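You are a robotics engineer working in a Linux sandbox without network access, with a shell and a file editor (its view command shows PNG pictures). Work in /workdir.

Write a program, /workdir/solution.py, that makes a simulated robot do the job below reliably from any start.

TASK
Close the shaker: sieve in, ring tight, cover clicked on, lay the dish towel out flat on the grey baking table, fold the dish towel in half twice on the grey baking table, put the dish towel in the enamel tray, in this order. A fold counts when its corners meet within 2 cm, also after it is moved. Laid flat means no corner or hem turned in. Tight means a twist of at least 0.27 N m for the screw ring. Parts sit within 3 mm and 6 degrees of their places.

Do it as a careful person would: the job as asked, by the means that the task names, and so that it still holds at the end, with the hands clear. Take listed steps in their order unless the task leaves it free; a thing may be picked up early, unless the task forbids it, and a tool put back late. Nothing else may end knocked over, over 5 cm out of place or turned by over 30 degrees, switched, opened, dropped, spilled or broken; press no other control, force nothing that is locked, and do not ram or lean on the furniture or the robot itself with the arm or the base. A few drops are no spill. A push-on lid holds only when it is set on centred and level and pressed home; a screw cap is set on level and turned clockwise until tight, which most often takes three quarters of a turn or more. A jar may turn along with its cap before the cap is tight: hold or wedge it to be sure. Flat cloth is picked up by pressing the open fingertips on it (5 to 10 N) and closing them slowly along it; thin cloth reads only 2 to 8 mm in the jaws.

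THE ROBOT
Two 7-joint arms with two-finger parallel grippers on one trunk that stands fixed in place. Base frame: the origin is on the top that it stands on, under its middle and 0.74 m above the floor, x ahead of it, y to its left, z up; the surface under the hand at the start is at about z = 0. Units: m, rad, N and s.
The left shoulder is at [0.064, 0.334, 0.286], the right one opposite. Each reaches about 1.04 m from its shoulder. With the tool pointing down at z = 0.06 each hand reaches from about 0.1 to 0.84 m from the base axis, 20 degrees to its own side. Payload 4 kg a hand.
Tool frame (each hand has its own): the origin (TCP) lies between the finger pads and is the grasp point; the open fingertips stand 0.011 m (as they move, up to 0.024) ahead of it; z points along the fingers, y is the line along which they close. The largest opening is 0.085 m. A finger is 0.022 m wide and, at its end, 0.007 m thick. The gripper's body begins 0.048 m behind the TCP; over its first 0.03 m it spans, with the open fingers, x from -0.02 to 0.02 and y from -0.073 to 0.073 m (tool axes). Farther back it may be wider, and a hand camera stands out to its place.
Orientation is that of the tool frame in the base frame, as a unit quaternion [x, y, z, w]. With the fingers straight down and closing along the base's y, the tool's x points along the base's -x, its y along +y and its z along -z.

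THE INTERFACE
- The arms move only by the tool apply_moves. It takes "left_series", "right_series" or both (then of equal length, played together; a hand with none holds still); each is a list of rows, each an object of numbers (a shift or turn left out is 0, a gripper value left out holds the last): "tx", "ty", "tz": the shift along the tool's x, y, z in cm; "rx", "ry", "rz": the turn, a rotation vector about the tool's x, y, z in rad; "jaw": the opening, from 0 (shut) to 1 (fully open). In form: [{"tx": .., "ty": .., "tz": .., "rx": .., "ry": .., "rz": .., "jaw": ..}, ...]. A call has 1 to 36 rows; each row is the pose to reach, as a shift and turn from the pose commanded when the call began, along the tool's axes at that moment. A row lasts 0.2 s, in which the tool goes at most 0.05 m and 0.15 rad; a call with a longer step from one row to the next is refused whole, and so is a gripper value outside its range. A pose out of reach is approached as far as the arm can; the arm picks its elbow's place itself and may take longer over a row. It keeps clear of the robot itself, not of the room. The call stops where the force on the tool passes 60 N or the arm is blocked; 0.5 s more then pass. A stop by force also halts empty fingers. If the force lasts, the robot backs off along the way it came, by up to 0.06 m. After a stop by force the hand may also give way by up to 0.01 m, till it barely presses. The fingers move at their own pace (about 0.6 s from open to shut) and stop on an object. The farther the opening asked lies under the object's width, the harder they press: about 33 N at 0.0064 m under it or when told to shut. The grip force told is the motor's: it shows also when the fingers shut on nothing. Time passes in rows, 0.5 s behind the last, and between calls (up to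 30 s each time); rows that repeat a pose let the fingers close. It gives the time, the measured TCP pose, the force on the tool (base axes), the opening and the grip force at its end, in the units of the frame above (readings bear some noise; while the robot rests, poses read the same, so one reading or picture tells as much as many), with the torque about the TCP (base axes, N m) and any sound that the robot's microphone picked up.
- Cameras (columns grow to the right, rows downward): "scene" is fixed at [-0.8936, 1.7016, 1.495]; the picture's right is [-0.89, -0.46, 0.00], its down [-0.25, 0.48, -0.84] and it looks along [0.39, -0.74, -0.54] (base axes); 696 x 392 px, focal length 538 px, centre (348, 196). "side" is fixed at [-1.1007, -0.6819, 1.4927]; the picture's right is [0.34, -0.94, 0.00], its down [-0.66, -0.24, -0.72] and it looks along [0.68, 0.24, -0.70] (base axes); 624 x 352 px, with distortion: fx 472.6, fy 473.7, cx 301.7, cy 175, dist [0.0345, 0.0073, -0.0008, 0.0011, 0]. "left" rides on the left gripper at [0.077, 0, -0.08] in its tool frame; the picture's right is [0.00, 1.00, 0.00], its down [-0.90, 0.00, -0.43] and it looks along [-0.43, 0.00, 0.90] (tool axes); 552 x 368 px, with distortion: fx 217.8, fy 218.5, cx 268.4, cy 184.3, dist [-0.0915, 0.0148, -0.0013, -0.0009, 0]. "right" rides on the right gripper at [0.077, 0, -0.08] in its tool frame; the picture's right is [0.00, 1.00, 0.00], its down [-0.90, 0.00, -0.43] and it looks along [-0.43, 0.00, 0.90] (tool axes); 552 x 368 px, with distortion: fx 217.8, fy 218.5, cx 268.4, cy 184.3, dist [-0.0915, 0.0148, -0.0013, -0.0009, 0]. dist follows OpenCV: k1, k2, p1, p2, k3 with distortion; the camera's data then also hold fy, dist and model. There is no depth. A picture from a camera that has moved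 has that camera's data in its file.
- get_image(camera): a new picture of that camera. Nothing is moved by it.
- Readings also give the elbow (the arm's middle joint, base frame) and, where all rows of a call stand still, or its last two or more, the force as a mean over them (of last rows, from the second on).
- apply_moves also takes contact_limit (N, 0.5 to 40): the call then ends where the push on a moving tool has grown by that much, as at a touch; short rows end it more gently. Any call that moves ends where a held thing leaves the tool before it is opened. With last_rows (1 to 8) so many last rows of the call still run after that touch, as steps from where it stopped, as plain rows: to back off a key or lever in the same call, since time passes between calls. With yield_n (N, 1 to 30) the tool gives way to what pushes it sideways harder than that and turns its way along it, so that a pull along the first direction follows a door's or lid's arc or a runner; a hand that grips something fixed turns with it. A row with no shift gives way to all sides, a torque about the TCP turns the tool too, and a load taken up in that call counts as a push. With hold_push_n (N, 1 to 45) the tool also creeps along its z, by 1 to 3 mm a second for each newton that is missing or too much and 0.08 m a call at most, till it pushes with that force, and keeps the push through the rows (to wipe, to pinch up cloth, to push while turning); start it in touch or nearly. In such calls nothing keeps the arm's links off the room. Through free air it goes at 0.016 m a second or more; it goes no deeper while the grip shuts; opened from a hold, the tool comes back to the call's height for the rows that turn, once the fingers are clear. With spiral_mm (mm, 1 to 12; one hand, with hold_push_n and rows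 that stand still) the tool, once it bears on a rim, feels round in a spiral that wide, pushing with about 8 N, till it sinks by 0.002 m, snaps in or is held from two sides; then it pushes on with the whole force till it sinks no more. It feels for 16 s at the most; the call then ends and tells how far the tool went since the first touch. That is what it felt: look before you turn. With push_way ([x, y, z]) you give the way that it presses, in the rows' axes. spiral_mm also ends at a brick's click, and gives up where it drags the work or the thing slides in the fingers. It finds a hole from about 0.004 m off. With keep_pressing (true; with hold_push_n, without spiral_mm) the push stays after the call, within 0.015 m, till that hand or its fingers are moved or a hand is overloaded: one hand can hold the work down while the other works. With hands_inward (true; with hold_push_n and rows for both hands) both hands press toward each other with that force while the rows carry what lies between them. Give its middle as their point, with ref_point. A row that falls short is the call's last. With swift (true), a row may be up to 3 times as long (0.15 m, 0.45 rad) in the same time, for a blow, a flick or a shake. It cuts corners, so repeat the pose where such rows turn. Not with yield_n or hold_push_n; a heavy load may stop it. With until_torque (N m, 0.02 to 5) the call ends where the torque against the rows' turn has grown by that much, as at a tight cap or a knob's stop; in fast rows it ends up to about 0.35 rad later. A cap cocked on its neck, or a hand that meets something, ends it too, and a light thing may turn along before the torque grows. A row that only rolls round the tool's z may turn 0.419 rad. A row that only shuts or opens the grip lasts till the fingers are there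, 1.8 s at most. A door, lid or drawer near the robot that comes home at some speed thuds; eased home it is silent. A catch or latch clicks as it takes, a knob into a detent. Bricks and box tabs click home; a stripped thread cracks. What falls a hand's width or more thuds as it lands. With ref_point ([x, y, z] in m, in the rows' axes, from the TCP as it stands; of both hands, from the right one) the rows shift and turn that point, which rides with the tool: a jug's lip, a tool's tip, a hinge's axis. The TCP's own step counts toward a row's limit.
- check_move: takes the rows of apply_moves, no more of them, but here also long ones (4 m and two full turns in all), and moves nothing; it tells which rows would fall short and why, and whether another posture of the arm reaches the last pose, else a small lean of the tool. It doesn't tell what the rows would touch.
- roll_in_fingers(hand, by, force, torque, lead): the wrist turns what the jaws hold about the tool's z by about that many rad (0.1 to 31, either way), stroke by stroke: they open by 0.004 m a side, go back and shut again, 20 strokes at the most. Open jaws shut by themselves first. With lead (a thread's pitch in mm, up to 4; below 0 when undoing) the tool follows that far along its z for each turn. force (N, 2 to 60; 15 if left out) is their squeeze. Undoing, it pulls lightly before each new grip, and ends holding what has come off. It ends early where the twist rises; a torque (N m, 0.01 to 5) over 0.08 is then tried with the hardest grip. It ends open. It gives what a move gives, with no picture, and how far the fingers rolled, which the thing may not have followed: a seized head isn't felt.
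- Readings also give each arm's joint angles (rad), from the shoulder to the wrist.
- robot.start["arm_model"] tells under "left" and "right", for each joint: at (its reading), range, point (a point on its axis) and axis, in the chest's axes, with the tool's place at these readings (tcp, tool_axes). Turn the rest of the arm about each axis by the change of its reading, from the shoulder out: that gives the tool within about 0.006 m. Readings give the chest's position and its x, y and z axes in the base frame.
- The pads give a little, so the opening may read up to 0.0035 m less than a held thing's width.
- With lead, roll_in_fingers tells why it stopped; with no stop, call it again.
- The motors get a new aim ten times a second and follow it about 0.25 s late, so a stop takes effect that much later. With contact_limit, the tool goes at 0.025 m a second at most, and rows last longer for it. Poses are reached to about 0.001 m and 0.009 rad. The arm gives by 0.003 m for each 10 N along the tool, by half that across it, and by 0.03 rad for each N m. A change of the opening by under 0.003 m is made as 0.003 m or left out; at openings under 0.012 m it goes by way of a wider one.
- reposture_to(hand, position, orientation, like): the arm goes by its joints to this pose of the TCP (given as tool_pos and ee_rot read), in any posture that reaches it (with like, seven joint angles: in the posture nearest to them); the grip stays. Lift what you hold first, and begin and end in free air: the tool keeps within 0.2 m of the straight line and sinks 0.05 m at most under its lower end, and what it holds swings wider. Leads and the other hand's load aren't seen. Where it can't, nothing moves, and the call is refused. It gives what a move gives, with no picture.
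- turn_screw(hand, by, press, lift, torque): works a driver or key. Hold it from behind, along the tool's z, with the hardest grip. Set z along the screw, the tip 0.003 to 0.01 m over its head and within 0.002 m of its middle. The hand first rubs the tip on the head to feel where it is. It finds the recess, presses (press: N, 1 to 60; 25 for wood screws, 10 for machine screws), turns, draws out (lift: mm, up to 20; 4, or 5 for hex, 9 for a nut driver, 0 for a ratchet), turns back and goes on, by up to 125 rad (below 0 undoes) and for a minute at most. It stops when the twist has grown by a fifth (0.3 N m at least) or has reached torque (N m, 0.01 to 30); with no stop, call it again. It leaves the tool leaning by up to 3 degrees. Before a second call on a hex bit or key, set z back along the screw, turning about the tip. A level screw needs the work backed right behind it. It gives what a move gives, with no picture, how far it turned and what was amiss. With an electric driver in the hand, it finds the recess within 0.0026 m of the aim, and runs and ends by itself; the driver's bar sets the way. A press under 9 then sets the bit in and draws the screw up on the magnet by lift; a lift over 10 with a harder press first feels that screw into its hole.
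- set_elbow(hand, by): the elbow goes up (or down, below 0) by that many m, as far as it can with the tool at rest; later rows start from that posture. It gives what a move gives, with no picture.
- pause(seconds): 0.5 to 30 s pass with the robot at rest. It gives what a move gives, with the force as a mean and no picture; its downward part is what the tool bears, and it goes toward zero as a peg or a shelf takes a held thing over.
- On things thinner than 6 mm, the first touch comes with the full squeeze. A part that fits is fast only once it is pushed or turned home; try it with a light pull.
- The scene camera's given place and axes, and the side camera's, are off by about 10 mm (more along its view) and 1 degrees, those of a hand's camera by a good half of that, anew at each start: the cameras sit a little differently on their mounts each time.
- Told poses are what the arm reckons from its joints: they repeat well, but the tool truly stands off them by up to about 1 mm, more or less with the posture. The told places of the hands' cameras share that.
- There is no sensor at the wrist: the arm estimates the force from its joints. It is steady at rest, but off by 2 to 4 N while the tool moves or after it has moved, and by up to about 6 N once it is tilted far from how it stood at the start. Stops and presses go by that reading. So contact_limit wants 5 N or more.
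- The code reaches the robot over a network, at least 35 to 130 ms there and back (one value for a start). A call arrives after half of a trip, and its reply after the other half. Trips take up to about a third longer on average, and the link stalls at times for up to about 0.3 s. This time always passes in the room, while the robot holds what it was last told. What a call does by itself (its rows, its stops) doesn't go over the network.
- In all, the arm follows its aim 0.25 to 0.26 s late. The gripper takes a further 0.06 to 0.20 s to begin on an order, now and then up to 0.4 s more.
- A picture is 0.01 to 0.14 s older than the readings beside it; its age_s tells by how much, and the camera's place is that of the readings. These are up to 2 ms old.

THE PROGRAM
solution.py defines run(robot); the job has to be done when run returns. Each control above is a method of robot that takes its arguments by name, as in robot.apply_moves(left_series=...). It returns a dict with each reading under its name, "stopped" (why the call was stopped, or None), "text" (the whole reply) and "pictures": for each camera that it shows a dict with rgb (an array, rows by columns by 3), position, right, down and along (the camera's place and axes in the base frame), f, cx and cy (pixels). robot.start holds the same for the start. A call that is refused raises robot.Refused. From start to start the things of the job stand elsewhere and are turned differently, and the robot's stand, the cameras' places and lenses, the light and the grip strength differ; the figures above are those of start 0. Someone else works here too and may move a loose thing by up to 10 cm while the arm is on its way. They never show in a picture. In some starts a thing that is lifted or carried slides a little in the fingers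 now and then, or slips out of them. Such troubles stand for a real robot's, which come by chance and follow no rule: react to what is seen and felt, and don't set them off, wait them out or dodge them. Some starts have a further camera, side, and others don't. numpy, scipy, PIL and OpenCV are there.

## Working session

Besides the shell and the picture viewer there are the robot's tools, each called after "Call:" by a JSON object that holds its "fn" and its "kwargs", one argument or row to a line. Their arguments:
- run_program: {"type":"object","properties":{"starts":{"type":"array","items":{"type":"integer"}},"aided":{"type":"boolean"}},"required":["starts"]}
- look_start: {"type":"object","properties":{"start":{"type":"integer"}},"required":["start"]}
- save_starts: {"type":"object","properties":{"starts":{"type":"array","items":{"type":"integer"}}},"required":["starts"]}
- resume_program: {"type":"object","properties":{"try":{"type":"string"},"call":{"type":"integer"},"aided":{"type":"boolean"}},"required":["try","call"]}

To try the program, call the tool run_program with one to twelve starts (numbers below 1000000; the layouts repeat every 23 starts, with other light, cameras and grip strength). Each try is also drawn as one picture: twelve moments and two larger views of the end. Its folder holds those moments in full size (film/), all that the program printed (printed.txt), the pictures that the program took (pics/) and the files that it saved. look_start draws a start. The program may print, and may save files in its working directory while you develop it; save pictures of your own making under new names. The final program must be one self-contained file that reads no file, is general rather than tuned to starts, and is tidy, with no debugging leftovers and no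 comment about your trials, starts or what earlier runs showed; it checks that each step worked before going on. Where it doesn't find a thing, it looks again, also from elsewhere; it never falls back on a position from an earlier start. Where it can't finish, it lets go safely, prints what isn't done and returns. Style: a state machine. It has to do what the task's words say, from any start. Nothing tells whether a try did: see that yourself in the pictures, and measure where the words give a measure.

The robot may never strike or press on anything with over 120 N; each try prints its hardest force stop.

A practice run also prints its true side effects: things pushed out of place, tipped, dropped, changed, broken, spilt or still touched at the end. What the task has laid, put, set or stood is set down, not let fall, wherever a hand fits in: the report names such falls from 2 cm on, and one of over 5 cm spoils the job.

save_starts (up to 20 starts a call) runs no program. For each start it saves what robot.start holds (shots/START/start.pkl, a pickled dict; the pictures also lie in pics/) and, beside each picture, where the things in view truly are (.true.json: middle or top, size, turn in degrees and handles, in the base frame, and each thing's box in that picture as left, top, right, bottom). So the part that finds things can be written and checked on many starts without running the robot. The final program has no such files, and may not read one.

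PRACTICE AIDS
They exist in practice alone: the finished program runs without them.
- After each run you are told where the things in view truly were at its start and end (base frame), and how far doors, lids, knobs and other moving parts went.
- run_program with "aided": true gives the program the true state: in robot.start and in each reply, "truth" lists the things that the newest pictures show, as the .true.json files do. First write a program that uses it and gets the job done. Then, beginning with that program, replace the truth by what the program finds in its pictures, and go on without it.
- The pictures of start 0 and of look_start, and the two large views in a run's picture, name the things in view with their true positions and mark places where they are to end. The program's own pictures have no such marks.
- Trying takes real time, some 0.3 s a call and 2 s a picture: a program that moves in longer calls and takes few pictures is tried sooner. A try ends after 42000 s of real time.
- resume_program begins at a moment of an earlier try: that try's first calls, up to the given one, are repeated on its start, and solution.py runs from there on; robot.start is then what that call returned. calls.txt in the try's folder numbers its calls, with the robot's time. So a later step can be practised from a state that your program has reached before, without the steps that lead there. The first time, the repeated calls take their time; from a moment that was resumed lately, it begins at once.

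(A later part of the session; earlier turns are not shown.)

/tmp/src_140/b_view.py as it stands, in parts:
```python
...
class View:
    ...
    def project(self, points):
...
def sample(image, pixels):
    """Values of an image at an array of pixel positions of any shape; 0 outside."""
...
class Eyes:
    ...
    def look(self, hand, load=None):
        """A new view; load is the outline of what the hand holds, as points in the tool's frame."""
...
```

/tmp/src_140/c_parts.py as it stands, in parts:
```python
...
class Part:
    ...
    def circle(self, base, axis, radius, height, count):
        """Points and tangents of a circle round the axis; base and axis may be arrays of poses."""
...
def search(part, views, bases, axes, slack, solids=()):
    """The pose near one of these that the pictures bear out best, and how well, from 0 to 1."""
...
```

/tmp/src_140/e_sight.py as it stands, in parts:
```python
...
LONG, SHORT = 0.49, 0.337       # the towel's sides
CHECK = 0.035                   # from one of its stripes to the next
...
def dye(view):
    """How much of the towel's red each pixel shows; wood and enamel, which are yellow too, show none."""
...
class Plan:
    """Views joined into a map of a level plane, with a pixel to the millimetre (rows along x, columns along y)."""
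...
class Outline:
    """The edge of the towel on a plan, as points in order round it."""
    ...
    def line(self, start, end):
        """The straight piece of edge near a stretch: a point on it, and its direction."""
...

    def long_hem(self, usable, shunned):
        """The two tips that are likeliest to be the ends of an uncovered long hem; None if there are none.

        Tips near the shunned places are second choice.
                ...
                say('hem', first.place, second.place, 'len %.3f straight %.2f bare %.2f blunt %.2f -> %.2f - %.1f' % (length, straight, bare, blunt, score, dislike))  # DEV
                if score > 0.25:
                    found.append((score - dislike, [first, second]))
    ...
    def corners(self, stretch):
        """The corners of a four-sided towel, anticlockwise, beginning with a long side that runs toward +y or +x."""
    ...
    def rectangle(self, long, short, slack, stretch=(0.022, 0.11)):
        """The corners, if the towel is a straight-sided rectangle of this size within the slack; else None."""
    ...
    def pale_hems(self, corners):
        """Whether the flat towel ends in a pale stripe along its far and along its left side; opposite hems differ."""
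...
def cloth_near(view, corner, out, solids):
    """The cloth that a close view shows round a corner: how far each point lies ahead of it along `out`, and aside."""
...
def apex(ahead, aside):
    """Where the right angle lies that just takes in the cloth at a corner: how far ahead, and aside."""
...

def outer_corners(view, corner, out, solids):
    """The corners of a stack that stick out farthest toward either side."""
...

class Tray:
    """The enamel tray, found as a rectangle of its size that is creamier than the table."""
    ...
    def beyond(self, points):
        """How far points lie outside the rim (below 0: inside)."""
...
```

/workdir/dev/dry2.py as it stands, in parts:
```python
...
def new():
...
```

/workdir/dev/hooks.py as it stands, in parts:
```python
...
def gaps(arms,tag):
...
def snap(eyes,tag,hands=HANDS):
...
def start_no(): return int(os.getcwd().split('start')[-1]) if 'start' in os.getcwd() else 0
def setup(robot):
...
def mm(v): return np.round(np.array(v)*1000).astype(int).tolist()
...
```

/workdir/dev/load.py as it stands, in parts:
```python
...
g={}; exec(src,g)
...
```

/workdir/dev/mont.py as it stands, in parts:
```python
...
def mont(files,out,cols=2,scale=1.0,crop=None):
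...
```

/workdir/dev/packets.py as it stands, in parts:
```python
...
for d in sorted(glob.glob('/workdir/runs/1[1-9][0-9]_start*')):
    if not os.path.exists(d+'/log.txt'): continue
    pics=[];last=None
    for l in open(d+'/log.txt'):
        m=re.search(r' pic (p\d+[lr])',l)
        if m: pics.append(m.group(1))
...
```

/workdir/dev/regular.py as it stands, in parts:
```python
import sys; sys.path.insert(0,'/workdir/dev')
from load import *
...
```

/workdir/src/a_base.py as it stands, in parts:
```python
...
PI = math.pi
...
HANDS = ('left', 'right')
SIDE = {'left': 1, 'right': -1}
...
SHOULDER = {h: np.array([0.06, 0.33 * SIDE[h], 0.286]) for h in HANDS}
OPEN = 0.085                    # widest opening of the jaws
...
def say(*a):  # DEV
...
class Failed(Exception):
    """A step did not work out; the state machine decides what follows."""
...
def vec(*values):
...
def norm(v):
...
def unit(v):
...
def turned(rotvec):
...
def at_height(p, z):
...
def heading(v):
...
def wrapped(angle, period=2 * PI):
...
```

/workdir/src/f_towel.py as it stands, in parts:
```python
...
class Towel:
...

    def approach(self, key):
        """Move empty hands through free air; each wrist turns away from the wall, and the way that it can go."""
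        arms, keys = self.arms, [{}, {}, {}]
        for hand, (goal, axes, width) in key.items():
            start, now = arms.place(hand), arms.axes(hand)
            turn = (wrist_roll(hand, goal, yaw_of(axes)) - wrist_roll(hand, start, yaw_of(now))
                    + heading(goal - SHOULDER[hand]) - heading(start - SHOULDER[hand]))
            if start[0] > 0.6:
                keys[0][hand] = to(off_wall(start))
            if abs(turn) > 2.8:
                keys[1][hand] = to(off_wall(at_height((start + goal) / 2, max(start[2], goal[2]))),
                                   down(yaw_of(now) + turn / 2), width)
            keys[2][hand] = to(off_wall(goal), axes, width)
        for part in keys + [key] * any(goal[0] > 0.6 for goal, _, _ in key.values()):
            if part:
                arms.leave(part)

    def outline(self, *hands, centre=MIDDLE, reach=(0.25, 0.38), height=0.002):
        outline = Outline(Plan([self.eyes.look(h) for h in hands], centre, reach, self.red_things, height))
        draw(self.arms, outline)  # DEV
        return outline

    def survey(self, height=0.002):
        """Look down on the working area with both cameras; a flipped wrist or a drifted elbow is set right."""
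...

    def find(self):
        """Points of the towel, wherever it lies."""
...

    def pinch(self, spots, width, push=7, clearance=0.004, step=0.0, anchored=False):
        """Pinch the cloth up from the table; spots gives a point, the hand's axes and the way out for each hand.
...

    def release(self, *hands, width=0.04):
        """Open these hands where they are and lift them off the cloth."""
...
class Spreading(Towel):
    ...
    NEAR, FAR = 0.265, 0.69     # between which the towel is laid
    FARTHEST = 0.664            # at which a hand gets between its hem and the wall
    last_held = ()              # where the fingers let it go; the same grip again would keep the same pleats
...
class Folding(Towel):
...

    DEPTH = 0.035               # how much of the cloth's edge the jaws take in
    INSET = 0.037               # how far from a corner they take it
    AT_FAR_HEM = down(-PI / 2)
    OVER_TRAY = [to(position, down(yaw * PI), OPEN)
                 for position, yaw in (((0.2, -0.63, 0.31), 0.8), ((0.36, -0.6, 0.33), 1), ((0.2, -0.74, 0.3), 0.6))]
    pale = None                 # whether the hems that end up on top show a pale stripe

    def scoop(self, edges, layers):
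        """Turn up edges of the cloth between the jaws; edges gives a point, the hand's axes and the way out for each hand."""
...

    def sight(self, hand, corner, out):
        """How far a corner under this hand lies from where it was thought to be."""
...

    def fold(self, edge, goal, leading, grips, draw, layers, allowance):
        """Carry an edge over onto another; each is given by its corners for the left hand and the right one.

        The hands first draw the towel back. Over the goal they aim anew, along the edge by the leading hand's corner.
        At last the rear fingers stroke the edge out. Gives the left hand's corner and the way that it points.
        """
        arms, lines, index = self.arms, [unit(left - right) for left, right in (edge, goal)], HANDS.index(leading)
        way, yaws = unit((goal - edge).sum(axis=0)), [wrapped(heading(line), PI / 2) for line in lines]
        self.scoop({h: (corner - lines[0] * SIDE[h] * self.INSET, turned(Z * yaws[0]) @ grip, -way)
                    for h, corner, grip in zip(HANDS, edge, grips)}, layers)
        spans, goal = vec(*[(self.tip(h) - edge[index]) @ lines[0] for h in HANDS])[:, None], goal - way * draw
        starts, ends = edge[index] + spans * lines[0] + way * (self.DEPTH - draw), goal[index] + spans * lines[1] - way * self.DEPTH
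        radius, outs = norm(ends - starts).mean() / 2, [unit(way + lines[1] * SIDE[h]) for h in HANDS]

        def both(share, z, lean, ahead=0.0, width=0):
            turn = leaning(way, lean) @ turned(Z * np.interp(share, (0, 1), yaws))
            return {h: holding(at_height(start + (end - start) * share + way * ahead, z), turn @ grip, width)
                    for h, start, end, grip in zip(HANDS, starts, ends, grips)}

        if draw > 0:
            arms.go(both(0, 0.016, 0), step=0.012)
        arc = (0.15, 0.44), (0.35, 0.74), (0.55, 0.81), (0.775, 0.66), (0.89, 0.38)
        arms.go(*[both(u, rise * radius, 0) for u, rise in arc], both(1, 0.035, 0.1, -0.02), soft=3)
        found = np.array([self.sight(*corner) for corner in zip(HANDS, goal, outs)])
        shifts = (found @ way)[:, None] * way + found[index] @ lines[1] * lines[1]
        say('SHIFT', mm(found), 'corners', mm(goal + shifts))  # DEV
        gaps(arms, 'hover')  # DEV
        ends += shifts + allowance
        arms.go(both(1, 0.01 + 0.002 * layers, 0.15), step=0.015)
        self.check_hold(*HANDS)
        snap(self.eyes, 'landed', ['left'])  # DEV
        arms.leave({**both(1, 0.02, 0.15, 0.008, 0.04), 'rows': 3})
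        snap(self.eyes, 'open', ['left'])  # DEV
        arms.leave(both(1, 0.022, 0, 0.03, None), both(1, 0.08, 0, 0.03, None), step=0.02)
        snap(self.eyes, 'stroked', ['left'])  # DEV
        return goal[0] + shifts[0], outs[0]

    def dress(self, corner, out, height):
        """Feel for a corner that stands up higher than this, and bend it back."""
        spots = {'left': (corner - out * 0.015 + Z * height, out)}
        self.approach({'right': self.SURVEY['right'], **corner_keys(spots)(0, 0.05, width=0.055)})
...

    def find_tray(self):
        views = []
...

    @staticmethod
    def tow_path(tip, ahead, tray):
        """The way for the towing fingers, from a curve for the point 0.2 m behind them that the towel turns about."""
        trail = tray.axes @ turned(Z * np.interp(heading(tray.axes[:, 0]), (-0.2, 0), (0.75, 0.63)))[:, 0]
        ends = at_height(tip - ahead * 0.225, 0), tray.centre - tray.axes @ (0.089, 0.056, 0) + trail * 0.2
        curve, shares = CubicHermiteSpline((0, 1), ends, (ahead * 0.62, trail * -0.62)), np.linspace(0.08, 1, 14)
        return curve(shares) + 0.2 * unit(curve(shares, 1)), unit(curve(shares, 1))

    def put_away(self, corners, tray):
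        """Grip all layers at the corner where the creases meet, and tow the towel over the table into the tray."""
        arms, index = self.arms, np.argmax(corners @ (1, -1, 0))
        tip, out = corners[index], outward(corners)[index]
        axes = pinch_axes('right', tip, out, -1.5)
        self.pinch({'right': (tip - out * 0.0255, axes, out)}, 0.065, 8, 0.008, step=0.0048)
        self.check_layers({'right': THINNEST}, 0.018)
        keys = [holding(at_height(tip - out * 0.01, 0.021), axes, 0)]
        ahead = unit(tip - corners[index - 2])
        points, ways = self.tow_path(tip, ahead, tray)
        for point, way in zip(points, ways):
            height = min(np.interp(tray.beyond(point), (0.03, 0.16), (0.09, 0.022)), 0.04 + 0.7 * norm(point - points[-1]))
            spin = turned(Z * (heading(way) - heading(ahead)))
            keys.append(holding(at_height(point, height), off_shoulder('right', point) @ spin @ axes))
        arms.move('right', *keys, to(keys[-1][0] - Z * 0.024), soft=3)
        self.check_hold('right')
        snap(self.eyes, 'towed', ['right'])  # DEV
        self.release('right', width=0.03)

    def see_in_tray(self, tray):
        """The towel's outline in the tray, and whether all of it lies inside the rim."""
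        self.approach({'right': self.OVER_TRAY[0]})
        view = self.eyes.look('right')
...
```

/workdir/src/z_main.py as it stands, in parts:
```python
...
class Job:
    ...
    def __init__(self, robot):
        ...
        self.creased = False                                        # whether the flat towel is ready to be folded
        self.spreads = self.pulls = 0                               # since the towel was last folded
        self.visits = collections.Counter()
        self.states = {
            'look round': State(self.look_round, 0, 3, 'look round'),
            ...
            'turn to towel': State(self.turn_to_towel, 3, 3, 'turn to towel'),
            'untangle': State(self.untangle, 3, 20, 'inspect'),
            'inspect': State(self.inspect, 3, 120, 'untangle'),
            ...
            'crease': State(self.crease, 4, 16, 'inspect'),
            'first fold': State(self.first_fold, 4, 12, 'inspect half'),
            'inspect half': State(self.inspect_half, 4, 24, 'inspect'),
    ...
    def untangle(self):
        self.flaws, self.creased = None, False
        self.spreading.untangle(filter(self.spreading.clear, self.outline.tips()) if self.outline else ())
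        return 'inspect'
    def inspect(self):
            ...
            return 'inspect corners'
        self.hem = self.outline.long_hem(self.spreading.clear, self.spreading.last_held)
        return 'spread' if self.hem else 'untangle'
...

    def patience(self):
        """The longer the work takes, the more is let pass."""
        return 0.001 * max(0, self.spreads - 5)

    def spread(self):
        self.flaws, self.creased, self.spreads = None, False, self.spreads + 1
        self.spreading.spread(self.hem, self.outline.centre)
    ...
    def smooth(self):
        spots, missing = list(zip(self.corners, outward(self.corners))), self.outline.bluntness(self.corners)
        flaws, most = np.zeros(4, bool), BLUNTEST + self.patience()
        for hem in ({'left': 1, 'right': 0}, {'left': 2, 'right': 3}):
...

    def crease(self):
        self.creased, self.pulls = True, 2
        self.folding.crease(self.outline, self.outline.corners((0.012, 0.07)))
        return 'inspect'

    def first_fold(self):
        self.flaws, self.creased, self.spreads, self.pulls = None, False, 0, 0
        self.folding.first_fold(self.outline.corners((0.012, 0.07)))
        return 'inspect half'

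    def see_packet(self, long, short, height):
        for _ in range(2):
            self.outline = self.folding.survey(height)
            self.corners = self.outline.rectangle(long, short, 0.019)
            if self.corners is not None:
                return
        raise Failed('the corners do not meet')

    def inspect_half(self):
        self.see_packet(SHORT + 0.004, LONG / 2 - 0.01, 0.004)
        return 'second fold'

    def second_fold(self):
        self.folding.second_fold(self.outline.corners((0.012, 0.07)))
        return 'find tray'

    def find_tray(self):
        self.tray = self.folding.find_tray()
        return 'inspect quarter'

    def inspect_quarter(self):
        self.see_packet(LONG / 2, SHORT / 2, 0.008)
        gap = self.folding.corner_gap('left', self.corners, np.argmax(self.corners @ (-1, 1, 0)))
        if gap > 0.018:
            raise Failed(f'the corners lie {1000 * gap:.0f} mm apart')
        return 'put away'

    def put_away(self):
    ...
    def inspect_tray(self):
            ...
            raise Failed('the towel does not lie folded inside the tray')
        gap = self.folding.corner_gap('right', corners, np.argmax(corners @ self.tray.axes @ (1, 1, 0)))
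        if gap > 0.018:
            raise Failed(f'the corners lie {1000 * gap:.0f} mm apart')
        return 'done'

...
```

View /tmp/a.png

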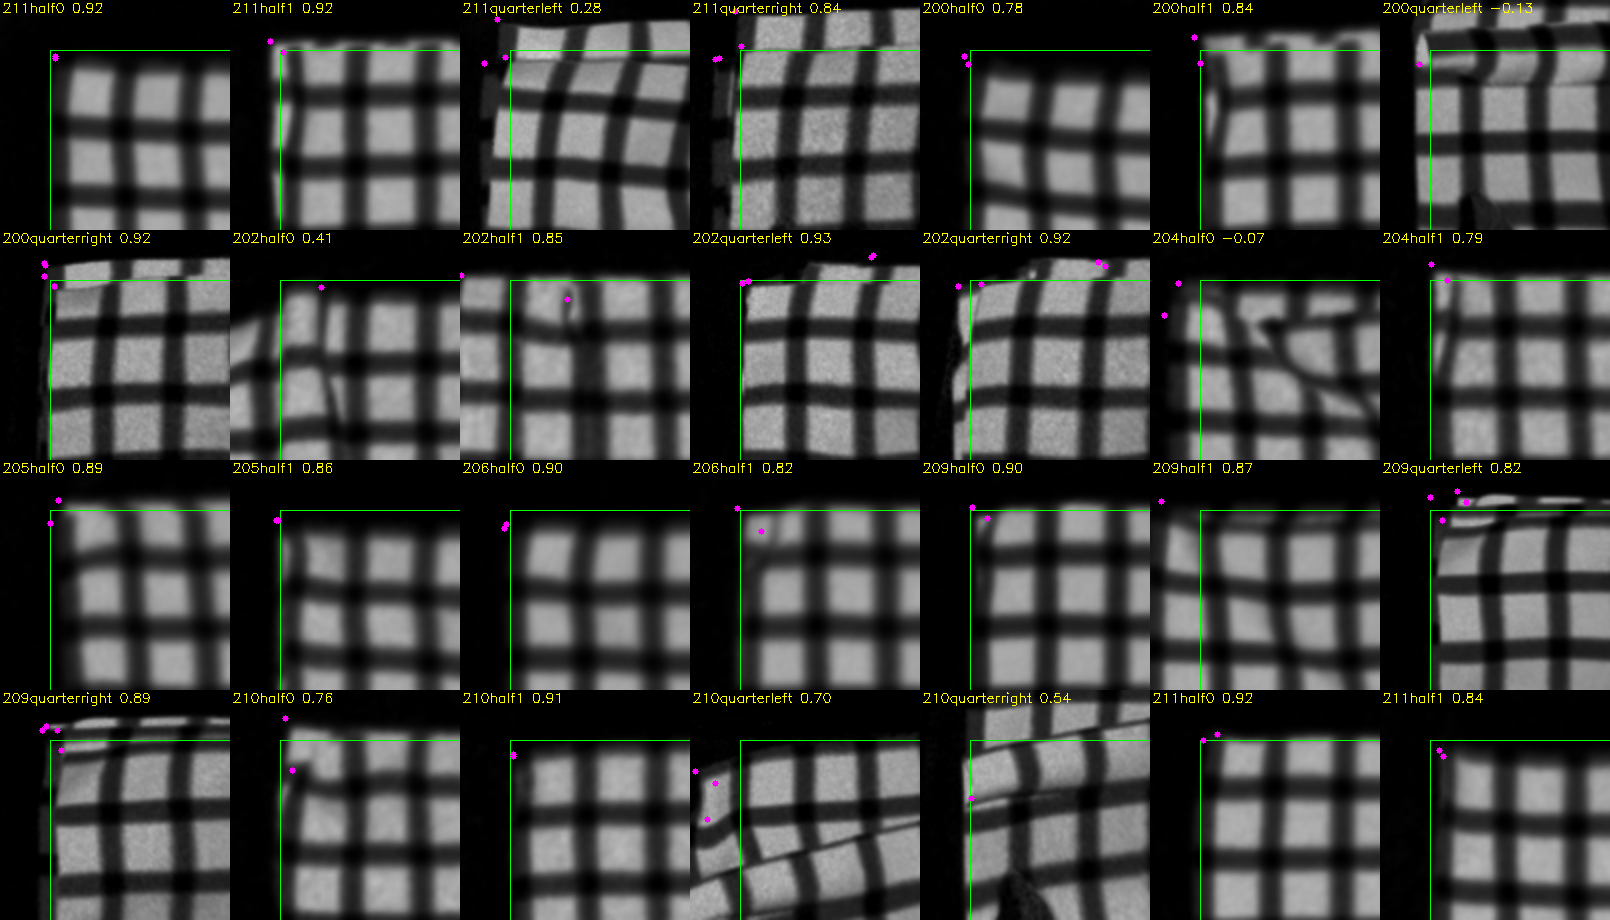

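```bash
cd /workdir; rm -rf /tmp/src_140b; cp -r src /tmp/src_140b; python3 - <<'E'
import re
def sub(f,a,b,n=1):
    s=open(f).read(); assert s.count(a)>=1,(f,a); assert n==0 or s.count(a)==n,(f,a,s.count(a)); open(f,'w').write(s.replace(a,b))
def between(f,a,b,new):
    s=open(f).read(); i=s.index(a); j=s.index(b,i); open(f,'w').write(s[:i]+new+s[j:])
E='src/e_sight.py'; F='src/f_towel.py'; M='src/z_main.py'
between(E,'def outer_corners(','class Tray:','''def stack_corners(view, corner, ways, pale, solids):
    """The corners that show in a stack: the two outermost and the top layer's. Also how smooth the top layer lies."""
    out = unit(ways.sum(axis=0)) * -1
    ahead, aside = cloth_near(view, corner, out, solids)
    picks = [np.argmax(ahead + slant * aside - (ahead < ahead.max() - 0.03)) for slant in (-0.42, 0.42)]
    *outer, tip = corner + np.array([*np.c_[ahead, aside][picks], apex(ahead, aside)]) @ [out, np.cross(Z, out)]
    top, match = top_corner(view, at_height(tip, 2 * corner[2]), ways, pale)
    return np.array([top, *outer])[:, :2], match


def top_corner(view, corner, ways, pale):
    """The corner of a stack's top layer by its checks, and how well the worst patch of them matches a smooth towel's.

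    The ways lead inward from its long hem and from its short one; pale tells which of them end in a pale stripe.
    """
    def best(image, pattern):
        _, score, _, (column, row) = cv2.minMaxLoc(cv2.matchTemplate(image, pattern, cv2.TM_CCOEFF_NORMED))
        return score, row, column

    depths, cells, dyed = np.arange(5, 85) * 0.001, np.moveaxis(np.mgrid[-7:115, -7:115], 0, -1) * 0.001, dye(view)
    checks = np.outer(*[np.clip(np.abs(wrapped(depths - stripe, CHECK)) / 0.003 - 1.43, 0, 1)
                        for stripe in np.where(pale, 0.003, (0.024, 0.03))]).astype(np.float32)
    frames = [ways @ turned(Z * yaw) for yaw in np.arange(-0.2, 0.21, 0.04)]
    maps = [sample(dyed, view.project(corner + cells @ frame)) for frame in frames]
    (_, row, column), turn = max((best(seen[4:-4, 4:-4], checks), turn) for turn, seen in enumerate(maps))
    patches = np.array([best(maps[turn][row + i:, column + j:][:40, :40], checks[i:i + 32, j:j + 32])
                        for i in (0, 24, 48) for j in (0, 24, 48)])
    return corner + (patches[0, 1:] + (row - 12, column - 12)) * 0.001 @ frames[turn], patches[:, 0].min()


''')
sub(E,'''    def long_hem(self, usable, shunned):
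        """The two tips that are likeliest to be the ends of an uncovered long hem; None if there are none.
''','''    def long_hem(self, usable, shunned, least):
        """The two tips that are likeliest to be the ends of an uncovered long hem; None if none score at least this.
''')
sub(E,'if score > 0.25:','if score > least:')

between(F,'    def approach(self, key):','    def outline(','''    def approach(self, key):
        """Move empty hands through free air; each wrist turns away from the wall, and the way that it can go."""
        arms, keys = self.arms, [{}, {}, {}, {}]
        for hand, (goal, axes, width) in key.items():
            start, now = arms.place(hand), arms.axes(hand)
            turn = (wrist_roll(hand, goal, yaw_of(axes)) - wrist_roll(hand, start, yaw_of(now))
                    + heading(goal - SHOULDER[hand]) - heading(start - SHOULDER[hand]))
            swings = max(abs(turn), Rot.from_matrix(now.T @ axes).magnitude()) > 0.3
            if swings and start[0] > 0.6:
                keys[0][hand] = to(off_wall(start))
            if abs(turn) > 2.8:
                keys[1][hand] = to(off_wall(at_height((start + goal) / 2, max(start[2], goal[2]))),
                                   down(yaw_of(now) + turn / 2), width)
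            keys[2][hand] = to(off_wall(goal) if swings else goal, axes, width)
            if swings and goal[0] > 0.6:
                keys[3] = key
        for part in filter(None, keys):
            arms.leave(part)

''')
between(F,'    def survey(self','    def find(self','''    def survey(self, stations=SURVEY, height=0.002):
        """Look down on the working area with both cameras; a flipped wrist or a drifted elbow is set right."""
        with contextlib.suppress(Failed):
            self.approach(stations)
        for hand, (position, axes, _) in stations.items():
            joints = self.arms.reading[hand + '_joint angles']
            if joints[5] < 0 or abs(joints[2]) > 1.1 or norm(self.arms.place(hand) - position) > 0.01:
                self.arms.reposture(hand, position, axes)
        return self.outline(*HANDS, height=height)

''')
between(F,'    def pinch(self','    def release(','''    def press(self, spots, openings, push, clearance, step=0.0, anchored=False):
        """Press the fingertips on the cloth and take the jaws through these openings.

        Spots gives a point, the hand's axes and the way out for each hand. The hand tilts so that the outer finger
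        is lower by `step`. If anchored, the inner finger stays where it is, and so does the cloth behind it.
        """
        arms, width = self.arms, openings[0]

        def tilted(hand, opening):
            _, axes, out = spots[hand]
            return leaning(out, math.asin(step / (max(opening, 0.016) + 0.004))) @ axes

        def pose(hand, opening):
            drawn_in = max(tip_ahead(width) - tip_ahead(opening), 0)
            shift = tilted(hand, width)[:, 2] * 0.02 - tilted(hand, opening)[:, 2] * (0.02 - drawn_in)
            return goals[hand] + shift - anchored * spots[hand][2] * (width - opening) / 2, tilted(hand, opening), opening

        goals = {h: touching(spots[h][0], tilted(h, width), width, clearance, spots[h][2]) for h in spots}
        self.approach({h: to(goals[h] + Z * 0.06, tilted(h, width), width) for h in spots})
        arms.leave({h: to(goals[h]) for h in spots})
        rows = {h + '_series': arms.series(h, [pose(h, w) for w in (width, width, *openings)]) for h in spots}
        arms.call('apply_moves', **rows, hold_push_n=push)

    def pinch(self, spots, width, push=7, clearance=0.004, **manner):
        """Pinch the cloth up from the table."""
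        self.press(spots, [*np.arange(width, 0.012, -0.01), 0], push, clearance, **manner)
        snap(self.eyes, 'shut', list(spots))  # DEV

''')
sub(F,'FARTHEST = 0.664 ','FARTHEST = 0.656 ')
between(F,'    DEPTH = 0.035','    AT_FAR_HEM','''    INSET = 0.037               # how far from a corner the jaws take an edge
    OVER_PACKET = {h: to(position - Y * 0.08, axes, OPEN) for h, (position, axes, _) in Towel.SURVEY.items()}
''')
sub(F,"whether the hems that end up on top show a pale stripe","whether the far hem and the left one end in a pale stripe")
between(F,'    def scoop(','    def sight(','''    @staticmethod
    def depth(layers):
        """How much of an edge the jaws take in."""
        return 0.028 if layers == 1 else 0.032

    def scoop(self, edges, layers):
        """Turn up edges of the cloth between the jaws; edges gives a point, the hand's axes and the way out for each hand."""
        depth = self.depth(layers)
        spots = {h: (point - out * (depth - 0.013) / 2, axes, out) for h, (point, axes, out) in edges.items()}
        self.pinch(spots, depth + 0.013, 9, 0.003 + 0.0012 * layers, step=0.001 * layers - 0.0004, anchored=True)
        self.arms.leave({h: holding(at_height(self.tip(h) - out * 0.003, 0.018), axes, 0) for h, (_, axes, out) in edges.items()})
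        snap(self.eyes, 'lifted', list(edges))  # DEV
        self.check_layers(dict.fromkeys(edges, EMPTY), 0.011 + 0.002 * layers)

    def stretch(self, edges, layers):
        """Pin the layers with the inner finger and stroke the top one out with the other, which unrolls its hem."""
        spots = {h: (point - out * (OPEN - 0.007), axes, out) for h, (point, axes, out) in edges.items()}
        self.press(spots, np.linspace(0.014, OPEN, 9), 7, 0.003 + 0.0012 * layers, step=-0.003, anchored=True)
        self.arms.leave({h: to(self.arms.place(h) + Z * 0.06) for h in edges})
        snap(self.eyes, 'stretched', ['left'])  # DEV

    def curl_down(self, edge, layers):
        """Raise a ridge in all layers and let it go again; this bends the hems down, which the carrying grip bent up."""
        if self.board.beyond(edge[0])[0] > 0.028:
            self.scoop({'left': edge}, layers)
            self.release('left')
            snap(self.eyes, 'curled', ['left'])  # DEV
            self.stretch({'left': edge}, layers)

''')
between(F,'    def fold(self','    def find_tray(','''    def fold(self, edge, goal, leading, grips, draw, layers, allowance):
        """Carry an edge over onto another; each is given by its corners for the left hand and the right one.

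        The hands first draw the towel back. Over the goal they aim anew, along the edge by the leading hand's corner.
        At last they stroke the edge out. Gives where the left hand has laid it down.
        """
        arms, lines, index = self.arms, [unit(left - right) for left, right in (edge, goal)], HANDS.index(leading)
        way, yaws, depth = unit((goal - edge).sum(axis=0)), [wrapped(heading(line), PI / 2) for line in lines], self.depth(layers)
        self.scoop({h: (corner - lines[0] * SIDE[h] * self.INSET, turned(Z * yaws[0]) @ grip, -way)
                    for h, corner, grip in zip(HANDS, edge, grips)}, layers)
        spans, goal = vec(*[(self.tip(h) - edge[index]) @ lines[0] for h in HANDS])[:, None], goal - way * draw
        starts, ends = edge[index] + spans * lines[0] + way * (depth - draw), goal[index] + spans * lines[1] - way * depth
        radius, outs = norm(ends - starts).mean() / 2, [unit(way + lines[1] * SIDE[h]) for h in HANDS]

        def both(share, z, lean, ahead=0.0, width=0):
            turn = leaning(way, lean) @ turned(Z * np.interp(share, (0, 1), yaws))
            return {h: holding(at_height(start + (end - start) * share + way * ahead, z), turn @ grip, width)
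                    for h, start, end, grip in zip(HANDS, starts, ends, grips)}

        if draw > 0:
            arms.go(both(0, 0.016, 0), step=0.012)
        arc = (0.15, 0.44), (0.35, 0.74), (0.55, 0.81), (0.775, 0.66), (0.89, 0.38)
        arms.go(*[both(u, rise * radius, 0) for u, rise in arc], both(1, 0.035, 0.1, -0.02), soft=3)
        found = np.array([self.sight(*corner) for corner in zip(HANDS, goal, outs)])
        shifts = (found @ way)[:, None] * way + found[index] @ lines[1] * lines[1]
        say('SHIFT', mm(found), 'corners', mm(goal + shifts))  # DEV
        gaps(arms, 'hover')  # DEV
        ends += shifts + allowance
        arms.go(both(1, 0.01 + 0.002 * layers, 0.15), step=0.015)
        self.check_hold(*HANDS)
        snap(self.eyes, 'landed', ['left'])  # DEV
        arms.leave({**both(1, 0.02, 0.15, 0.008, 0.04), 'rows': 3})
        arms.leave(both(1, 0.022, 0, 0.03, None), both(1, 0.07, 0, 0.03, None), step=0.02)
        snap(self.eyes, 'stroked', ['left'])  # DEV
        laid = {h: (end + way * depth, turned(Z * yaws[1]) @ grip, way) for h, end, grip in zip(HANDS, ends, grips)}
        self.stretch(laid, 2 * layers)
        return laid['left']

    def crease(self, outline, corners):
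        """Raise a ridge where the lower layer is to be gripped later; lying flat, it would slide off under the upper one."""
        self.pale = outline.pale_hems(corners)
        across, along = inward_ways(corners, 1)
        self.scoop({'left': (corners[1] + along * self.INSET, turned(Z * heading(-across)) @ self.AT_FAR_HEM, -across)}, 1)
        self.release('left')

    def first_fold(self, corners):
        """The right hem goes onto the left one. The right hand is pitched for reach, the left one to make room for it."""
        pitch = (max(corners[1, 0], corners[0, 0] - 0.04) - 0.53) / 0.3
        grips = down(PI, max(pitch - 0.3, -0.05)), down(PI, pitch)
        self.approach({'right': holding(at_height(corners[0] - X * self.INSET, 0.07), grips[1], 0.04)})
        laid = self.fold(corners[[3, 0]], corners[[2, 1]], 'right', grips, max(corners[1, 1] - 0.205, 0), 1, Y * 0.004)
        if start_no() % 2: return  # DEV
        self.curl_down(laid, 2)

    def second_fold(self, corners):
        """The far hems go onto the near ones; the four corners end up at the near left."""
        near, far = (pair[np.argsort(-pair[:, 1])] for pair in corners[np.argsort(corners[:, 0])].reshape(2, 2, 3))
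        self.curl_down(self.fold(far, near, 'left', [self.AT_FAR_HEM] * 2, 0, 2, vec(0.004, 0.005, 0)), 4)

    def check_corner(self, hand, corners, toward, most, near=False, right=False):
        """Look from close above whether the towel's own corners meet at that corner of the packet which lies toward here.

        The top layer ends there in the flat towel's far hem and its left one, unless near or right say otherwise.
        """
        index = np.argmax(corners @ toward)
        corner, out, ways = corners[index], outward(corners)[index], inward_ways(corners, index)[::-1 if right else 1]
        axes = off_shoulder(hand, corner - out * 0.077) @ down(heading(out) + PI)
        before = to(self.arms.place(hand), self.arms.axes(hand))
        self.approach({hand: to(corner + Z * 0.144 - axes @ (0.077, 0, -0.08), axes, OPEN)})
        view = self.eyes.look(hand)
        self.approach({hand: before})
        tips, match = stack_corners(view, corner + Z * 0.004, ways, self.pale ^ (near, right), self.red_things)
        gap = norm(tips[:, None] - tips).max()
        say('STAGGER', hand, mm(gap), mm(tips), mm(corner), np.round(ways, 3).tolist(), 'match %.2f' % match, 'pale', *(self.pale ^ (near, right)) * 1)  # DEV
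        if getattr(self, 'lax', 0) and (gap < 0.026 and match > 0.5 or not right): return  # DEV
        if gap > most:
            raise Failed(f'the corners lie {1000 * gap:.0f} mm apart')
        if match < 0.7:
            raise Failed('a hem lies rolled or pleated')

''')
sub(F,"self.pinch({'right': (tip - out * 0.0255, axes, out)}, 0.065, 8, 0.008, step=0.0048)","self.pinch({'right': (tip - out * 0.0255, axes, out)}, 0.065, 8, 0.008, step=0.0048)")

sub(M,"""        self.spreads = self.pulls = 0                               # since the towel was last folded
        self.visits = collections.Counter()
""","""        self.pulls = self.tangles = 0                               # attempts in a row to square it up, and to untangle it
        self.visits = collections.Counter()                         # since the towel was last folded
""")
between(M,"            'untangle': State","        }\n","""            'untangle': State(self.untangle, 3, 60, 'inspect'),
            'inspect': State(self.inspect, 3, 400, 'untangle'),
            'spread': State(self.spread, 3, 100, 'inspect'),
            'inspect corners': State(self.inspect_corners, 3, 300, 'inspect'),
            'smooth': State(self.smooth, 3, 100, 'inspect'),
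            'draw nearer': State(self.draw_nearer, 3, 60, 'inspect'),
            'square up': State(self.square_up, 3, 100, 'inspect'),
            'crease': State(self.crease, 4, 30, 'inspect'),
            'first fold': State(self.first_fold, 4, 1, 'inspect half'),
            'inspect half': State(self.inspect_half, 4, 3, 'inspect'),
            'second fold': State(self.second_fold, 5, 2, 'inspect half'),
            'find tray': State(self.find_tray, 6, 12, 'find tray'),
            'inspect quarter': State(self.inspect_quarter, 5, 12, 'inspect'),
            'put away': State(self.put_away, 6, 6, 'find tray'),
            'inspect tray': State(self.inspect_tray, 6, 1, 'take out'),
            'take out': State(self.take_out, 3, 1, 'inspect'),
""")
sub(M,"""        self.flaws, self.creased = None, False
        self.spreading.untangle(""","""        self.flaws, self.creased, self.tangles = None, False, self.tangles + 1
        self.spreading.untangle(""")
sub(M,"self.hem = self.outline.long_hem(self.spreading.clear, self.spreading.last_held)","least = np.interp(self.tangles, (1, 4), (0.25, -0.3))\n        self.hem = self.outline.long_hem(self.spreading.clear, self.spreading.last_held, least)")
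sub(M,"""    def patience(self):
        \"\"\"The longer the work takes, the more is let pass.\"\"\"
        return 0.001 * max(0, self.spreads - 5)

""","")
sub(M,"self.flaws, self.creased, self.spreads = None, False, self.spreads + 1","self.flaws, self.creased, self.tangles = None, False, 0")
sub(M,"flaws, most = np.zeros(4, bool), BLUNTEST + self.patience()","flaws, most = np.zeros(4, bool), BLUNTEST + 0.001 * np.clip(self.visits['spread'] - 5, 0, 6)")
between(M,"    def crease(self):","    def find_tray(self):","""    def crease(self):
        self.pulls = 2
        self.folding.crease(self.outline, self.outline.corners((0.012, 0.07)))
        self.creased = True
        return 'inspect'

    def first_fold(self):
        self.flaws, self.creased, self.pulls = None, False, 0
        self.visits.clear()
        self.folding.first_fold(self.outline.corners((0.012, 0.07)))
        return 'inspect half'

    def see_packet(self, long, short, height):
        for _ in range(2):
            self.outline = self.folding.survey(self.folding.OVER_PACKET, height)
            self.corners = self.outline.rectangle(long, short, 0.019)
            if self.corners is not None:
                return
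        raise Failed('the corners do not meet')

    def tolerance(self):
        \"\"\"How far apart the corners may lie; while there is time to fold again, a margin is kept for what is hidden.\"\"\"
        return np.interp(self.arms.reading['time'], (0, TIME_LIMIT), (0.015, 0.02))

    def inspect_half(self):
        self.see_packet(SHORT + 0.004, LONG / 2 - 0.01, 0.004)
        if self.visits['second fold'] >= self.states['second fold'].visits:
            return 'untangle'
        self.folding.check_corner('left', self.corners, Y - X, self.tolerance(), near=True, right=True)
        self.folding.check_corner('left', self.corners, Y + X, self.tolerance(), right=True)
        return 'second fold'

    def second_fold(self):
        self.folding.second_fold(self.outline.corners((0.012, 0.07)))
        return 'find tray'

""")
between(M,"        gap = self.folding.corner_gap('left'","        return 'put away'","        self.folding.check_corner('left', self.corners, Y - X, self.tolerance())\n")
between(M,"        gap = self.folding.corner_gap('right'","        return 'done'","        self.folding.check_corner('right', corners, self.tray.axes @ (X + Y), max(self.tolerance(), 0.017))\n")
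E
cat > dev/match.py <<'E'
import sys; sys.path.insert(0,'/workdir/dev')
from load import *
from mont import mont
globals().update({k:v for k,v in g.items() if not k.startswith('__')})
def cases(runs,survey=False):
    for d in runs:
        pics=[];pale=None;state=None;seen=set()
        for l in open(d+'/log.txt'):
            m=re.search(r' pic (p\d+[lr])',l)
            if m: pics.append(d+'/'+m.group(1)+'.pkl')
            if l.startswith('STATE'):
                state=' '.join(l.split()[1:3])
                if state.startswith('crease'):
                    o=Outline(Plan([view(p) for p in pics[-2:]],vec(0.48,0,0),(0.25,0.38))); pale=o.pale_hems(o.corners((0.012,0.07)))
            if survey and l.startswith('RECT') and state=='inspect half' and pale is not None:
                c=np.c_[np.array(eval(l.split('RECT ')[1].split(' sides')[0]))/1000,np.zeros(4)]
                v=view(pics[-2]); key=tuple(np.round(v.true.ravel(),3))
                if key in seen or norm(c[0]-c[2])>0.45: continue
                seen.add(key)
                for far in (0,1):
                    i=np.argmax(c@(2*far-1,1,0)); yield d,'half%d'%far,v,c[i],inward_ways(c,i)[::-1],pale^np.array([not far,True])
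            if l.startswith('STAGGER') and pale is not None:
                parts=re.findall(r'\[\[.*?\]\]|\[[^\[\]]*\]',l)
                yield d,state.split()[1],view(pics[-1]),np.array(eval(parts[1]))/1000,np.array(eval(parts[2])),np.array([int(x) for x in l.split()[-2:]],bool) if 'pale' in l else pale
ims=[]
for d,kind,v,corner,ways,pale in cases(sorted(sum([glob.glob('/workdir/runs/%s_*'%n) for n in sys.argv[1:]],[])),'140' in sys.argv):
    tips,match=stack_corners(v,corner+Z*0.004,ways,pale,[]); top=at_height(tips[0],0.008)
    s=np.arange(-0.025,0.09,0.001); px=v.project(top+s[:,None,None]*ways[0]+s[:,None]*ways[1])
    near=v.true[norm(v.true-corner)<0.1]; rel=(near-top)
    print(os.path.basename(d),kind,pale*1,'match %.2f gap %d'%(match,1000*norm(tips[:,None]-tips).max()),'true2d %d 3d %d'%(1000*norm((near[:,None]-near)[...,:2]).max(),1000*norm(near[:,None]-near).max()),[(*np.round(ways@r*1000).astype(int).tolist(),int(p[2]*1000)) for r,p in zip(rel,near)])
    im=cv2.resize(sample(v.pic[:,:,::-1].copy(),px),None,fx=2,fy=2)
    cv2.line(im,(50,50),(50,230),(0,255,0)); cv2.line(im,(50,50),(230,50),(0,255,0))
    for r in rel: q=(ways@r*2000+50).astype(int); cv2.circle(im,(int(q[1]),int(q[0])),3,(255,0,0),-1)
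    for r in tips[1:]: q=(ways[:,:2]@(r-top[:2])*2000+50).astype(int); cv2.circle(im,(int(q[1]),int(q[0])),5,(0,255,255),1)
    cv2.putText(im,d[-3:]+kind+' %.2f'%match,(2,222),0,0.5,(0,255,255),1); ims.append(im)
mont(ims,'/tmp/a.png',7,1.0)
E
python3 dev/match.py 139 140
```

```text
139_start211 half0 [1 1] match 0.93 gap 14 true2d 1 3d 11 [(3, 4, 12), (2, 4, 1)]
139_start211 half1 [0 1] match 0.91 gap 7 true2d 8 3d 12 [(-4, -6, 1), (2, 1, 10)]
139_start211 quarter [0 0] match 0.87 gap 13 true2d 22 3d 25 [(7, -8, 3), (7, -8, 1), (4, 2, 19), (-15, -2, 12)]
139_start211 tray [0 0] match 0.93 gap 29 true2d 26 3d 27 [(5, -8, 7), (6, -10, 5), (0, 3, 17), (-18, 0, 11)]
140_start200 half0 [1 1] match 0.89 gap 12 true2d 4 3d 10 [(0, -2, 10), (4, 0, 1)]
140_start200 half1 [0 1] match 0.86 gap 9 true2d 13 3d 15 [(-7, -5, 4), (6, -2, 11)]
140_start200 quarter [0 0] match 0.24 gap 10 true2d 54 3d 54 [(4, -5, 3), (8, -3, 1), (58, -9, 12), (6, -8, 5)]
140_start200 tray [0 0] match 0.91 gap 7 true2d 12 3d 21 [(-9, -2, 7), (-2, -1, 5), (2, 4, 25), (-8, -1, 13)]
140_start202 half0 [1 1] match 0.47 gap 42 true2d 53 3d 54 [(0, 24, 11), (13, -28, 1)]
140_start202 half1 [0 1] match 0.83 gap 10 true2d 54 3d 54 [(2, 10, 1), (14, 63, 7)]
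140_start202 quarter [0 0] match 0.94 gap 10 true2d 66 3d 66 [(-13, 67, 8), (1, 1, 1), (0, 4, 14), (-12, 66, 10)]
140_start202 tray [0 0] match 0.92 gap 4 true2d 74 3d 74 [(-9, 66, 9), (2, -4, 13), (1, 8, 19), (-8, 70, 10)]
140_start204 half0 [1 1] match 0.37 gap 12 true2d 17 3d 27 [(14, 2, 31), (-2, 9, 10)]
140_start204 half1 [0 1] match 0.80 gap 6 true2d 11 3d 20 [(-8, -2, 1), (0, 6, 18)]
140_start205 half0 [0 1] match 0.91 gap 10 true2d 12 3d 12 [(-6, 2, 4), (5, -2, 7)]
140_start205 half1 [1 1] match 0.87 gap 8 true2d 1 3d 10 [(2, -2, 11), (2, -3, 1)]
140_start206 half0 [1 1] match 0.92 gap 12 true2d 2 3d 10 [(6, -1, 12), (4, 0, 2)]
140_start206 half1 [0 1] match 0.83 gap 5 true2d 17 3d 31 [(-1, 1, 1), (11, 13, 27)]
140_start209 half0 [0 1] match 0.91 gap 2 true2d 9 3d 16 [(-1, 0, 2), (4, 8, 16)]
140_start209 half1 [1 1] match 0.87 gap 25 true2d 16 3d 31 [(6, -29, 28), (-7, -20, 1)]
140_start209 quarter [1 0] match 0.83 gap 18 true2d 18 3d 27 [(-11, 1, 11), (0, 7, 24), (-14, 14, 2), (-8, 19, 11)]
140_start209 tray [1 0] match 0.89 gap 9 true2d 14 3d 24 [(-6, -3, 17), (4, 6, 25), (-9, -1, 5), (-7, 4, 14)]
140_start210 half0 [0 1] match 0.78 gap 12 true2d 26 3d 26 [(-12, 3, 6), (14, 7, 3)]
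140_start210 half1 [1 1] match 0.92 gap 13 true2d 1 3d 6 [(7, 1, 7), (8, 1, 1)]
140_start210 quarter [1 0] match 0.37 gap 26 true2d 77 3d 78 [(14, -25, 2), (91, -26, 13), (20, -14, 5), (38, -18, 2)]
140_start210 tray [1 0] match 0.16 gap 13 true2d 82 3d 82 [(7, -2, 5), (89, 0, 16), (17, 10, 7), (28, 8, 7)]
140_start211 half0 [0 1] match 0.92 gap 7 true2d 7 3d 19 [(-3, 9, 1), (-1, 2, 19)]
140_start211 half1 [1 1] match 0.87 gap 4 true2d 3 3d 12 [(4, 3, 18), (7, 5, 6)]
```

```bash
cd /workdir; python3 - <<'E'
f='src/z_main.py'; s=open(f).read()
s=s.replace("""        self.pulls = 2
        self.folding.crease(""","""        self.pulls, self.creased = 2, self.visits['crease'] > 3
        self.folding.crease(""")
open(f,'w').write(s)
E
cat > dev/t.py <<'E'
def run(robot):
    job=setup(robot); job.until=560; job.folding.lax=1
    def again():
        job.inspect_tray(); say('STATE done'); return 'take out'
    job.states['inspect tray']=job.states['inspect tray']._replace(action=again)
    job.run('turn to towel')
E
cat dev/dry3.py | head -60; python3 dev/build.py dev/t.py; python3 dev/lint.py
```

```text
exec(open('/workdir/dev/dry2.py').read().split("for d,n in")[0])
for d,n in (('119_start211',108),('119_start209',209),('119_start205',104)):
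    job=new(); o=outline(d,n); job.spreading.survey=lambda:o; print(job.inspect(),job.corners[:,0]); job.draw_nearer(); job.square_up()
    try: job.crease()
    except Failed as e: print(e)
    print(job.first_fold(),job.folding.pale,[job.folding.tip(h).round(3) for h in HANDS])
for far in (0.63,0.65,0.664):
    job=new(); c=np.array([[far,-.055,0],[far-.002,0.19,0],[far-.342,0.195,0],[far-.337,-.05,0]])
    job.folding.second_fold(c); print([job.folding.tip(h).round(3) for h in HANDS])
    class T: centre=vec(0.18,-0.64,0); axes=turned(Z*0.49); HALF=Tray.HALF; beyond=Tray.beyond
    far-=0.17; job.spreading.approach(job.spreading.SURVEY); job.folding.put_away(np.array([[far,-.055,0],[far-.005,0.19,0],[far-.172,0.195,0],[far-.168,-.05,0]]),T()); print(job.folding.tip('right').round(3))
CALL 2202 cv2.line(im, (int(q[1]), int(q[0])), (int(r[1]), int(r[0])), (255, 255, 255) if tip.angle < 1.9 else (0, 0, 0)
unused: ['lowest', 'peek', 'restore']
```

```bash
cd /workdir; cat dev/dry2.py | head -30; cat > dev/dry3.py <<'E'
exec(open('/workdir/dev/dry2.py').read().split("for d,n in")[0])
for d,n in (('119_start211',108),('119_start209',209),('119_start205',104)):
    job=new(); o=outline(d,n); job.spreading.survey=lambda:o; print(job.inspect(),job.corners[:,0]); job.draw_nearer(); job.square_up()
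    try: job.crease()
    except Failed as e: print(e)
    print(job.first_fold(),job.folding.pale,[job.folding.tip(h).round(3) for h in HANDS])
for far in (0.61,0.65,0.662,0.666):
  try:
    job=new(); c=np.array([[far,-.055,0],[far-.002,0.19,0],[far-.342,0.195,0],[far-.337,-.05,0]]); job.folding.pale=np.array([True,False])
    job.spreading.approach(job.folding.OVER_PACKET)
    for t,k in ((Y-X,dict(near=True,right=True)),(Y+X,dict(right=True))):
        try: job.folding.check_corner('left',c,t,0.015,**k)
        except Failed as e: print('check',e)
    job.folding.second_fold(c); print([job.folding.tip(h).round(3) for h in HANDS])
    class T: centre=vec(0.18,-0.64,0); axes=turned(Z*0.49); HALF=Tray.HALF; beyond=Tray.beyond
    far-=0.17; job.spreading.approach(job.folding.OVER_PACKET); job.folding.put_away(np.array([[far,-.055,0],[far-.005,0.19,0],[far-.172,0.195,0],[far-.168,-.05,0]]),T()); print(job.folding.tip('right').round(3))
  except Failed as e: print(far,e)
E
mkdir -p /tmp/dry; cd /tmp/dry; rm -f log.txt; python3 /workdir/dev/dry3.py; tail -60 log.txt | cut -c1-150 | grep -v GAPS | tail -40
```

```text
import sys,glob,pickle,numpy as np,os,random
exec(open('/workdir/dev/dry.py').read().split("job=Job(Fake())")[0])
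def view(f):
    p=pickle.load(open(f,'rb')); cam=Camera(); cam.mount,cam.grey=p['mount'],p['grey']; h=p['cam']; LL=p['last']
    return View(p,cam,(np.array(LL[h+'_tool_pos']),Rot.from_quat(LL[h+'_ee_rot']).as_matrix(),LL[h+'_gripper_width']))
def outline(d,n):
    return Outline(Plan([view('/workdir/runs/%s/p%03d%s.pkl'%(d,k,h)) for k,h in((n-1,'l'),(n,'r'))],Towel.MIDDLE,(0.25,0.38),[RING.solid(vec(0.196,0.125,0.087),Z)]))
def new():
    job=Job(Fake()); job.spreading,job.folding=[k(job.arms,job.eyes,Board(vec(0.135,0.16,0,0.1,0.125)),[]) for k in (Spreading,Folding)]; return job
random.choice=lambda l:l[-1]
for d,n in (('118_start400',254),('118_start405',292),('118_start408',290),('118_start411',320)):
    job=new(); o=outline(d,n); job.spreading.survey=lambda:o; print(job.inspect(),job.first_fold(),job.folding.pale)
for n in (434,452,470,488,506):
    job=new(); o=outline('118_start409',n); job.spreading.survey=lambda:o; x=0.64 if n in(434,470,506) else 0.34
    job.spreading.last_held=[vec(x,.23,.013),vec(x,-.23,.013)]; print(job.inspect(),[t.place[:2] for t in job.hem],job.spread(),job.spreading.last_held)
inspect corners [0.6768962  0.6664163  0.32355753 0.34226391]
the left hand would come too near something
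inspect half [False False] [array([0.314, 0.21 , 0.054]), array([0.588, 0.187, 0.058])]
inspect corners [0.68563334 0.68025444 0.34400001 0.34480649]
the left hand would come too near something
inspect half [False False] [array([0.33 , 0.211, 0.055]), array([0.601, 0.193, 0.059])]
inspect corners [0.67497085 0.66112373 0.31897461 0.33714478]
inspect half [False False] [array([0.395, 0.213, 0.054]), array([0.667, 0.203, 0.058])]
check the corners lie 104 mm apart
[array([0.372, 0.187, 0.055]), array([0.372, 0.016, 0.055])]
[ 0.128 -0.731  0.076]
check the corners lie 22 mm apart
check the corners lie 67 mm apart
[array([0.372, 0.216, 0.055]), array([0.37 , 0.045, 0.055])]
[ 0.128 -0.731  0.076]
check the corners lie 25 mm apart
check the corners lie 46 mm apart
[array([0.371, 0.218, 0.055]), array([0.37 , 0.047, 0.055])]
[ 0.128 -0.731  0.076]
check the corners lie 26 mm apart
check the corners lie 38 mm apart
[array([0.371, 0.218, 0.055]), array([0.37 , 0.047, 0.055])]
[ 0.128 -0.731  0.076]
31 apply t=21.0(0) l [0.3721, 0.2182, 0.0188] F[0.0, 0.0, 0.0] w0.0850 g0 r [0.3708, 0.0473, 0.0188] F[0.0, 0.0, 0.0] w0.0850 g0
    | 
32 apply t=22.0(0) l [0.3721, 0.2182, 0.0788] F[0.0, 0.0, 0.0] w0.0850 g0 r [0.3708, 0.0473, 0.0788] F[0.0, 0.0, 0.0] w0.0850 g0
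    | 
34 apply t=23.0(0) l [0.3368, 0.2183, 0.0881] F[0.0, 0.0, 0.0] w0.0450 g0
    | 
35 apply t=24.0(0) l [0.3368, 0.2183, 0.0281] F[0.0, 0.0, 0.0] w0.0450 g0
    | 
36 apply t=25.0(0) l [0.3572, 0.218, 0.0278] F[0.0, 0.0, 0.0] w0.0035 g0
    | 
38 apply t=26.0(0) l [0.3645, 0.2179, 0.042] F[0.0, 0.0, 0.0] w0.0035 g0
    | 
40 apply t=27.0(0) l [0.3645, 0.2179, 0.042] F[0.0, 0.0, 0.0] w0.0400 g0
    | 
41 apply t=28.0(0) l [0.3645, 0.2179, 0.102] F[0.0, 0.0, 0.0] w0.0400 g0
    | 
43 apply t=29.0(0) l [0.4103, 0.2177, 0.0912] F[0.0, 0.0, 0.0] w0.0140 g0
    | 
44 apply t=30.0(0) l [0.4103, 0.2177, 0.0312] F[0.0, 0.0, 0.0] w0.0140 g0
    | 
45 apply t=31.0(0) l [0.3721, 0.2182, 0.0188] F[0.0, 0.0, 0.0] w0.0850 g0
    | 
46 apply t=32.0(0) l [0.3721, 0.2182, 0.0788] F[0.0, 0.0, 0.0] w0.0850 g0
    | 
48 apply t=33.0(0) r [0.4304, -0.1063, 0.28] F[0.0, 0.0, 0.0] w0.0850 g0
    | 
49 apply t=34.0(0) l [0.49, 0.1, 0.28] F[0.0, 0.0, 0.0] w0.0850 g0 r [0.49, -0.26, 0.28] F[0.0, 0.0, 0.0] w0.0850 g0
    | 
50 apply t=35.0(0) r [0.4789, -0.0377, 0.0844] F[0.0, 0.0, 0.0] w0.0650 g0
    | 
51 apply t=36.0(0) r [0.4789, -0.0377, 0.0244] F[0.0, 0.0, 0.0] w0.0650 g0
    | 
52 apply t=37.0(0) r [0.4813, -0.0401, 0.0238] F[0.0, 0.0, 0.0] w0.0035 g0
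    | 
54 apply t=38.0(0) r [0.1278, -0.7313, 0.04] F[0.0, 0.0, 0.0] w0.0035 g0
    | 
56 apply t=39.0(0) r [0.1278, -0.7313, 0.04] F[0.0, 0.0, 0.0] w0.0300 g0
    | 
57 apply t=40.0(0) r [0.1278, -0.7313, 0.1] F[0.0, 0.0, 0.0] w0.0300 g0
    | 
```

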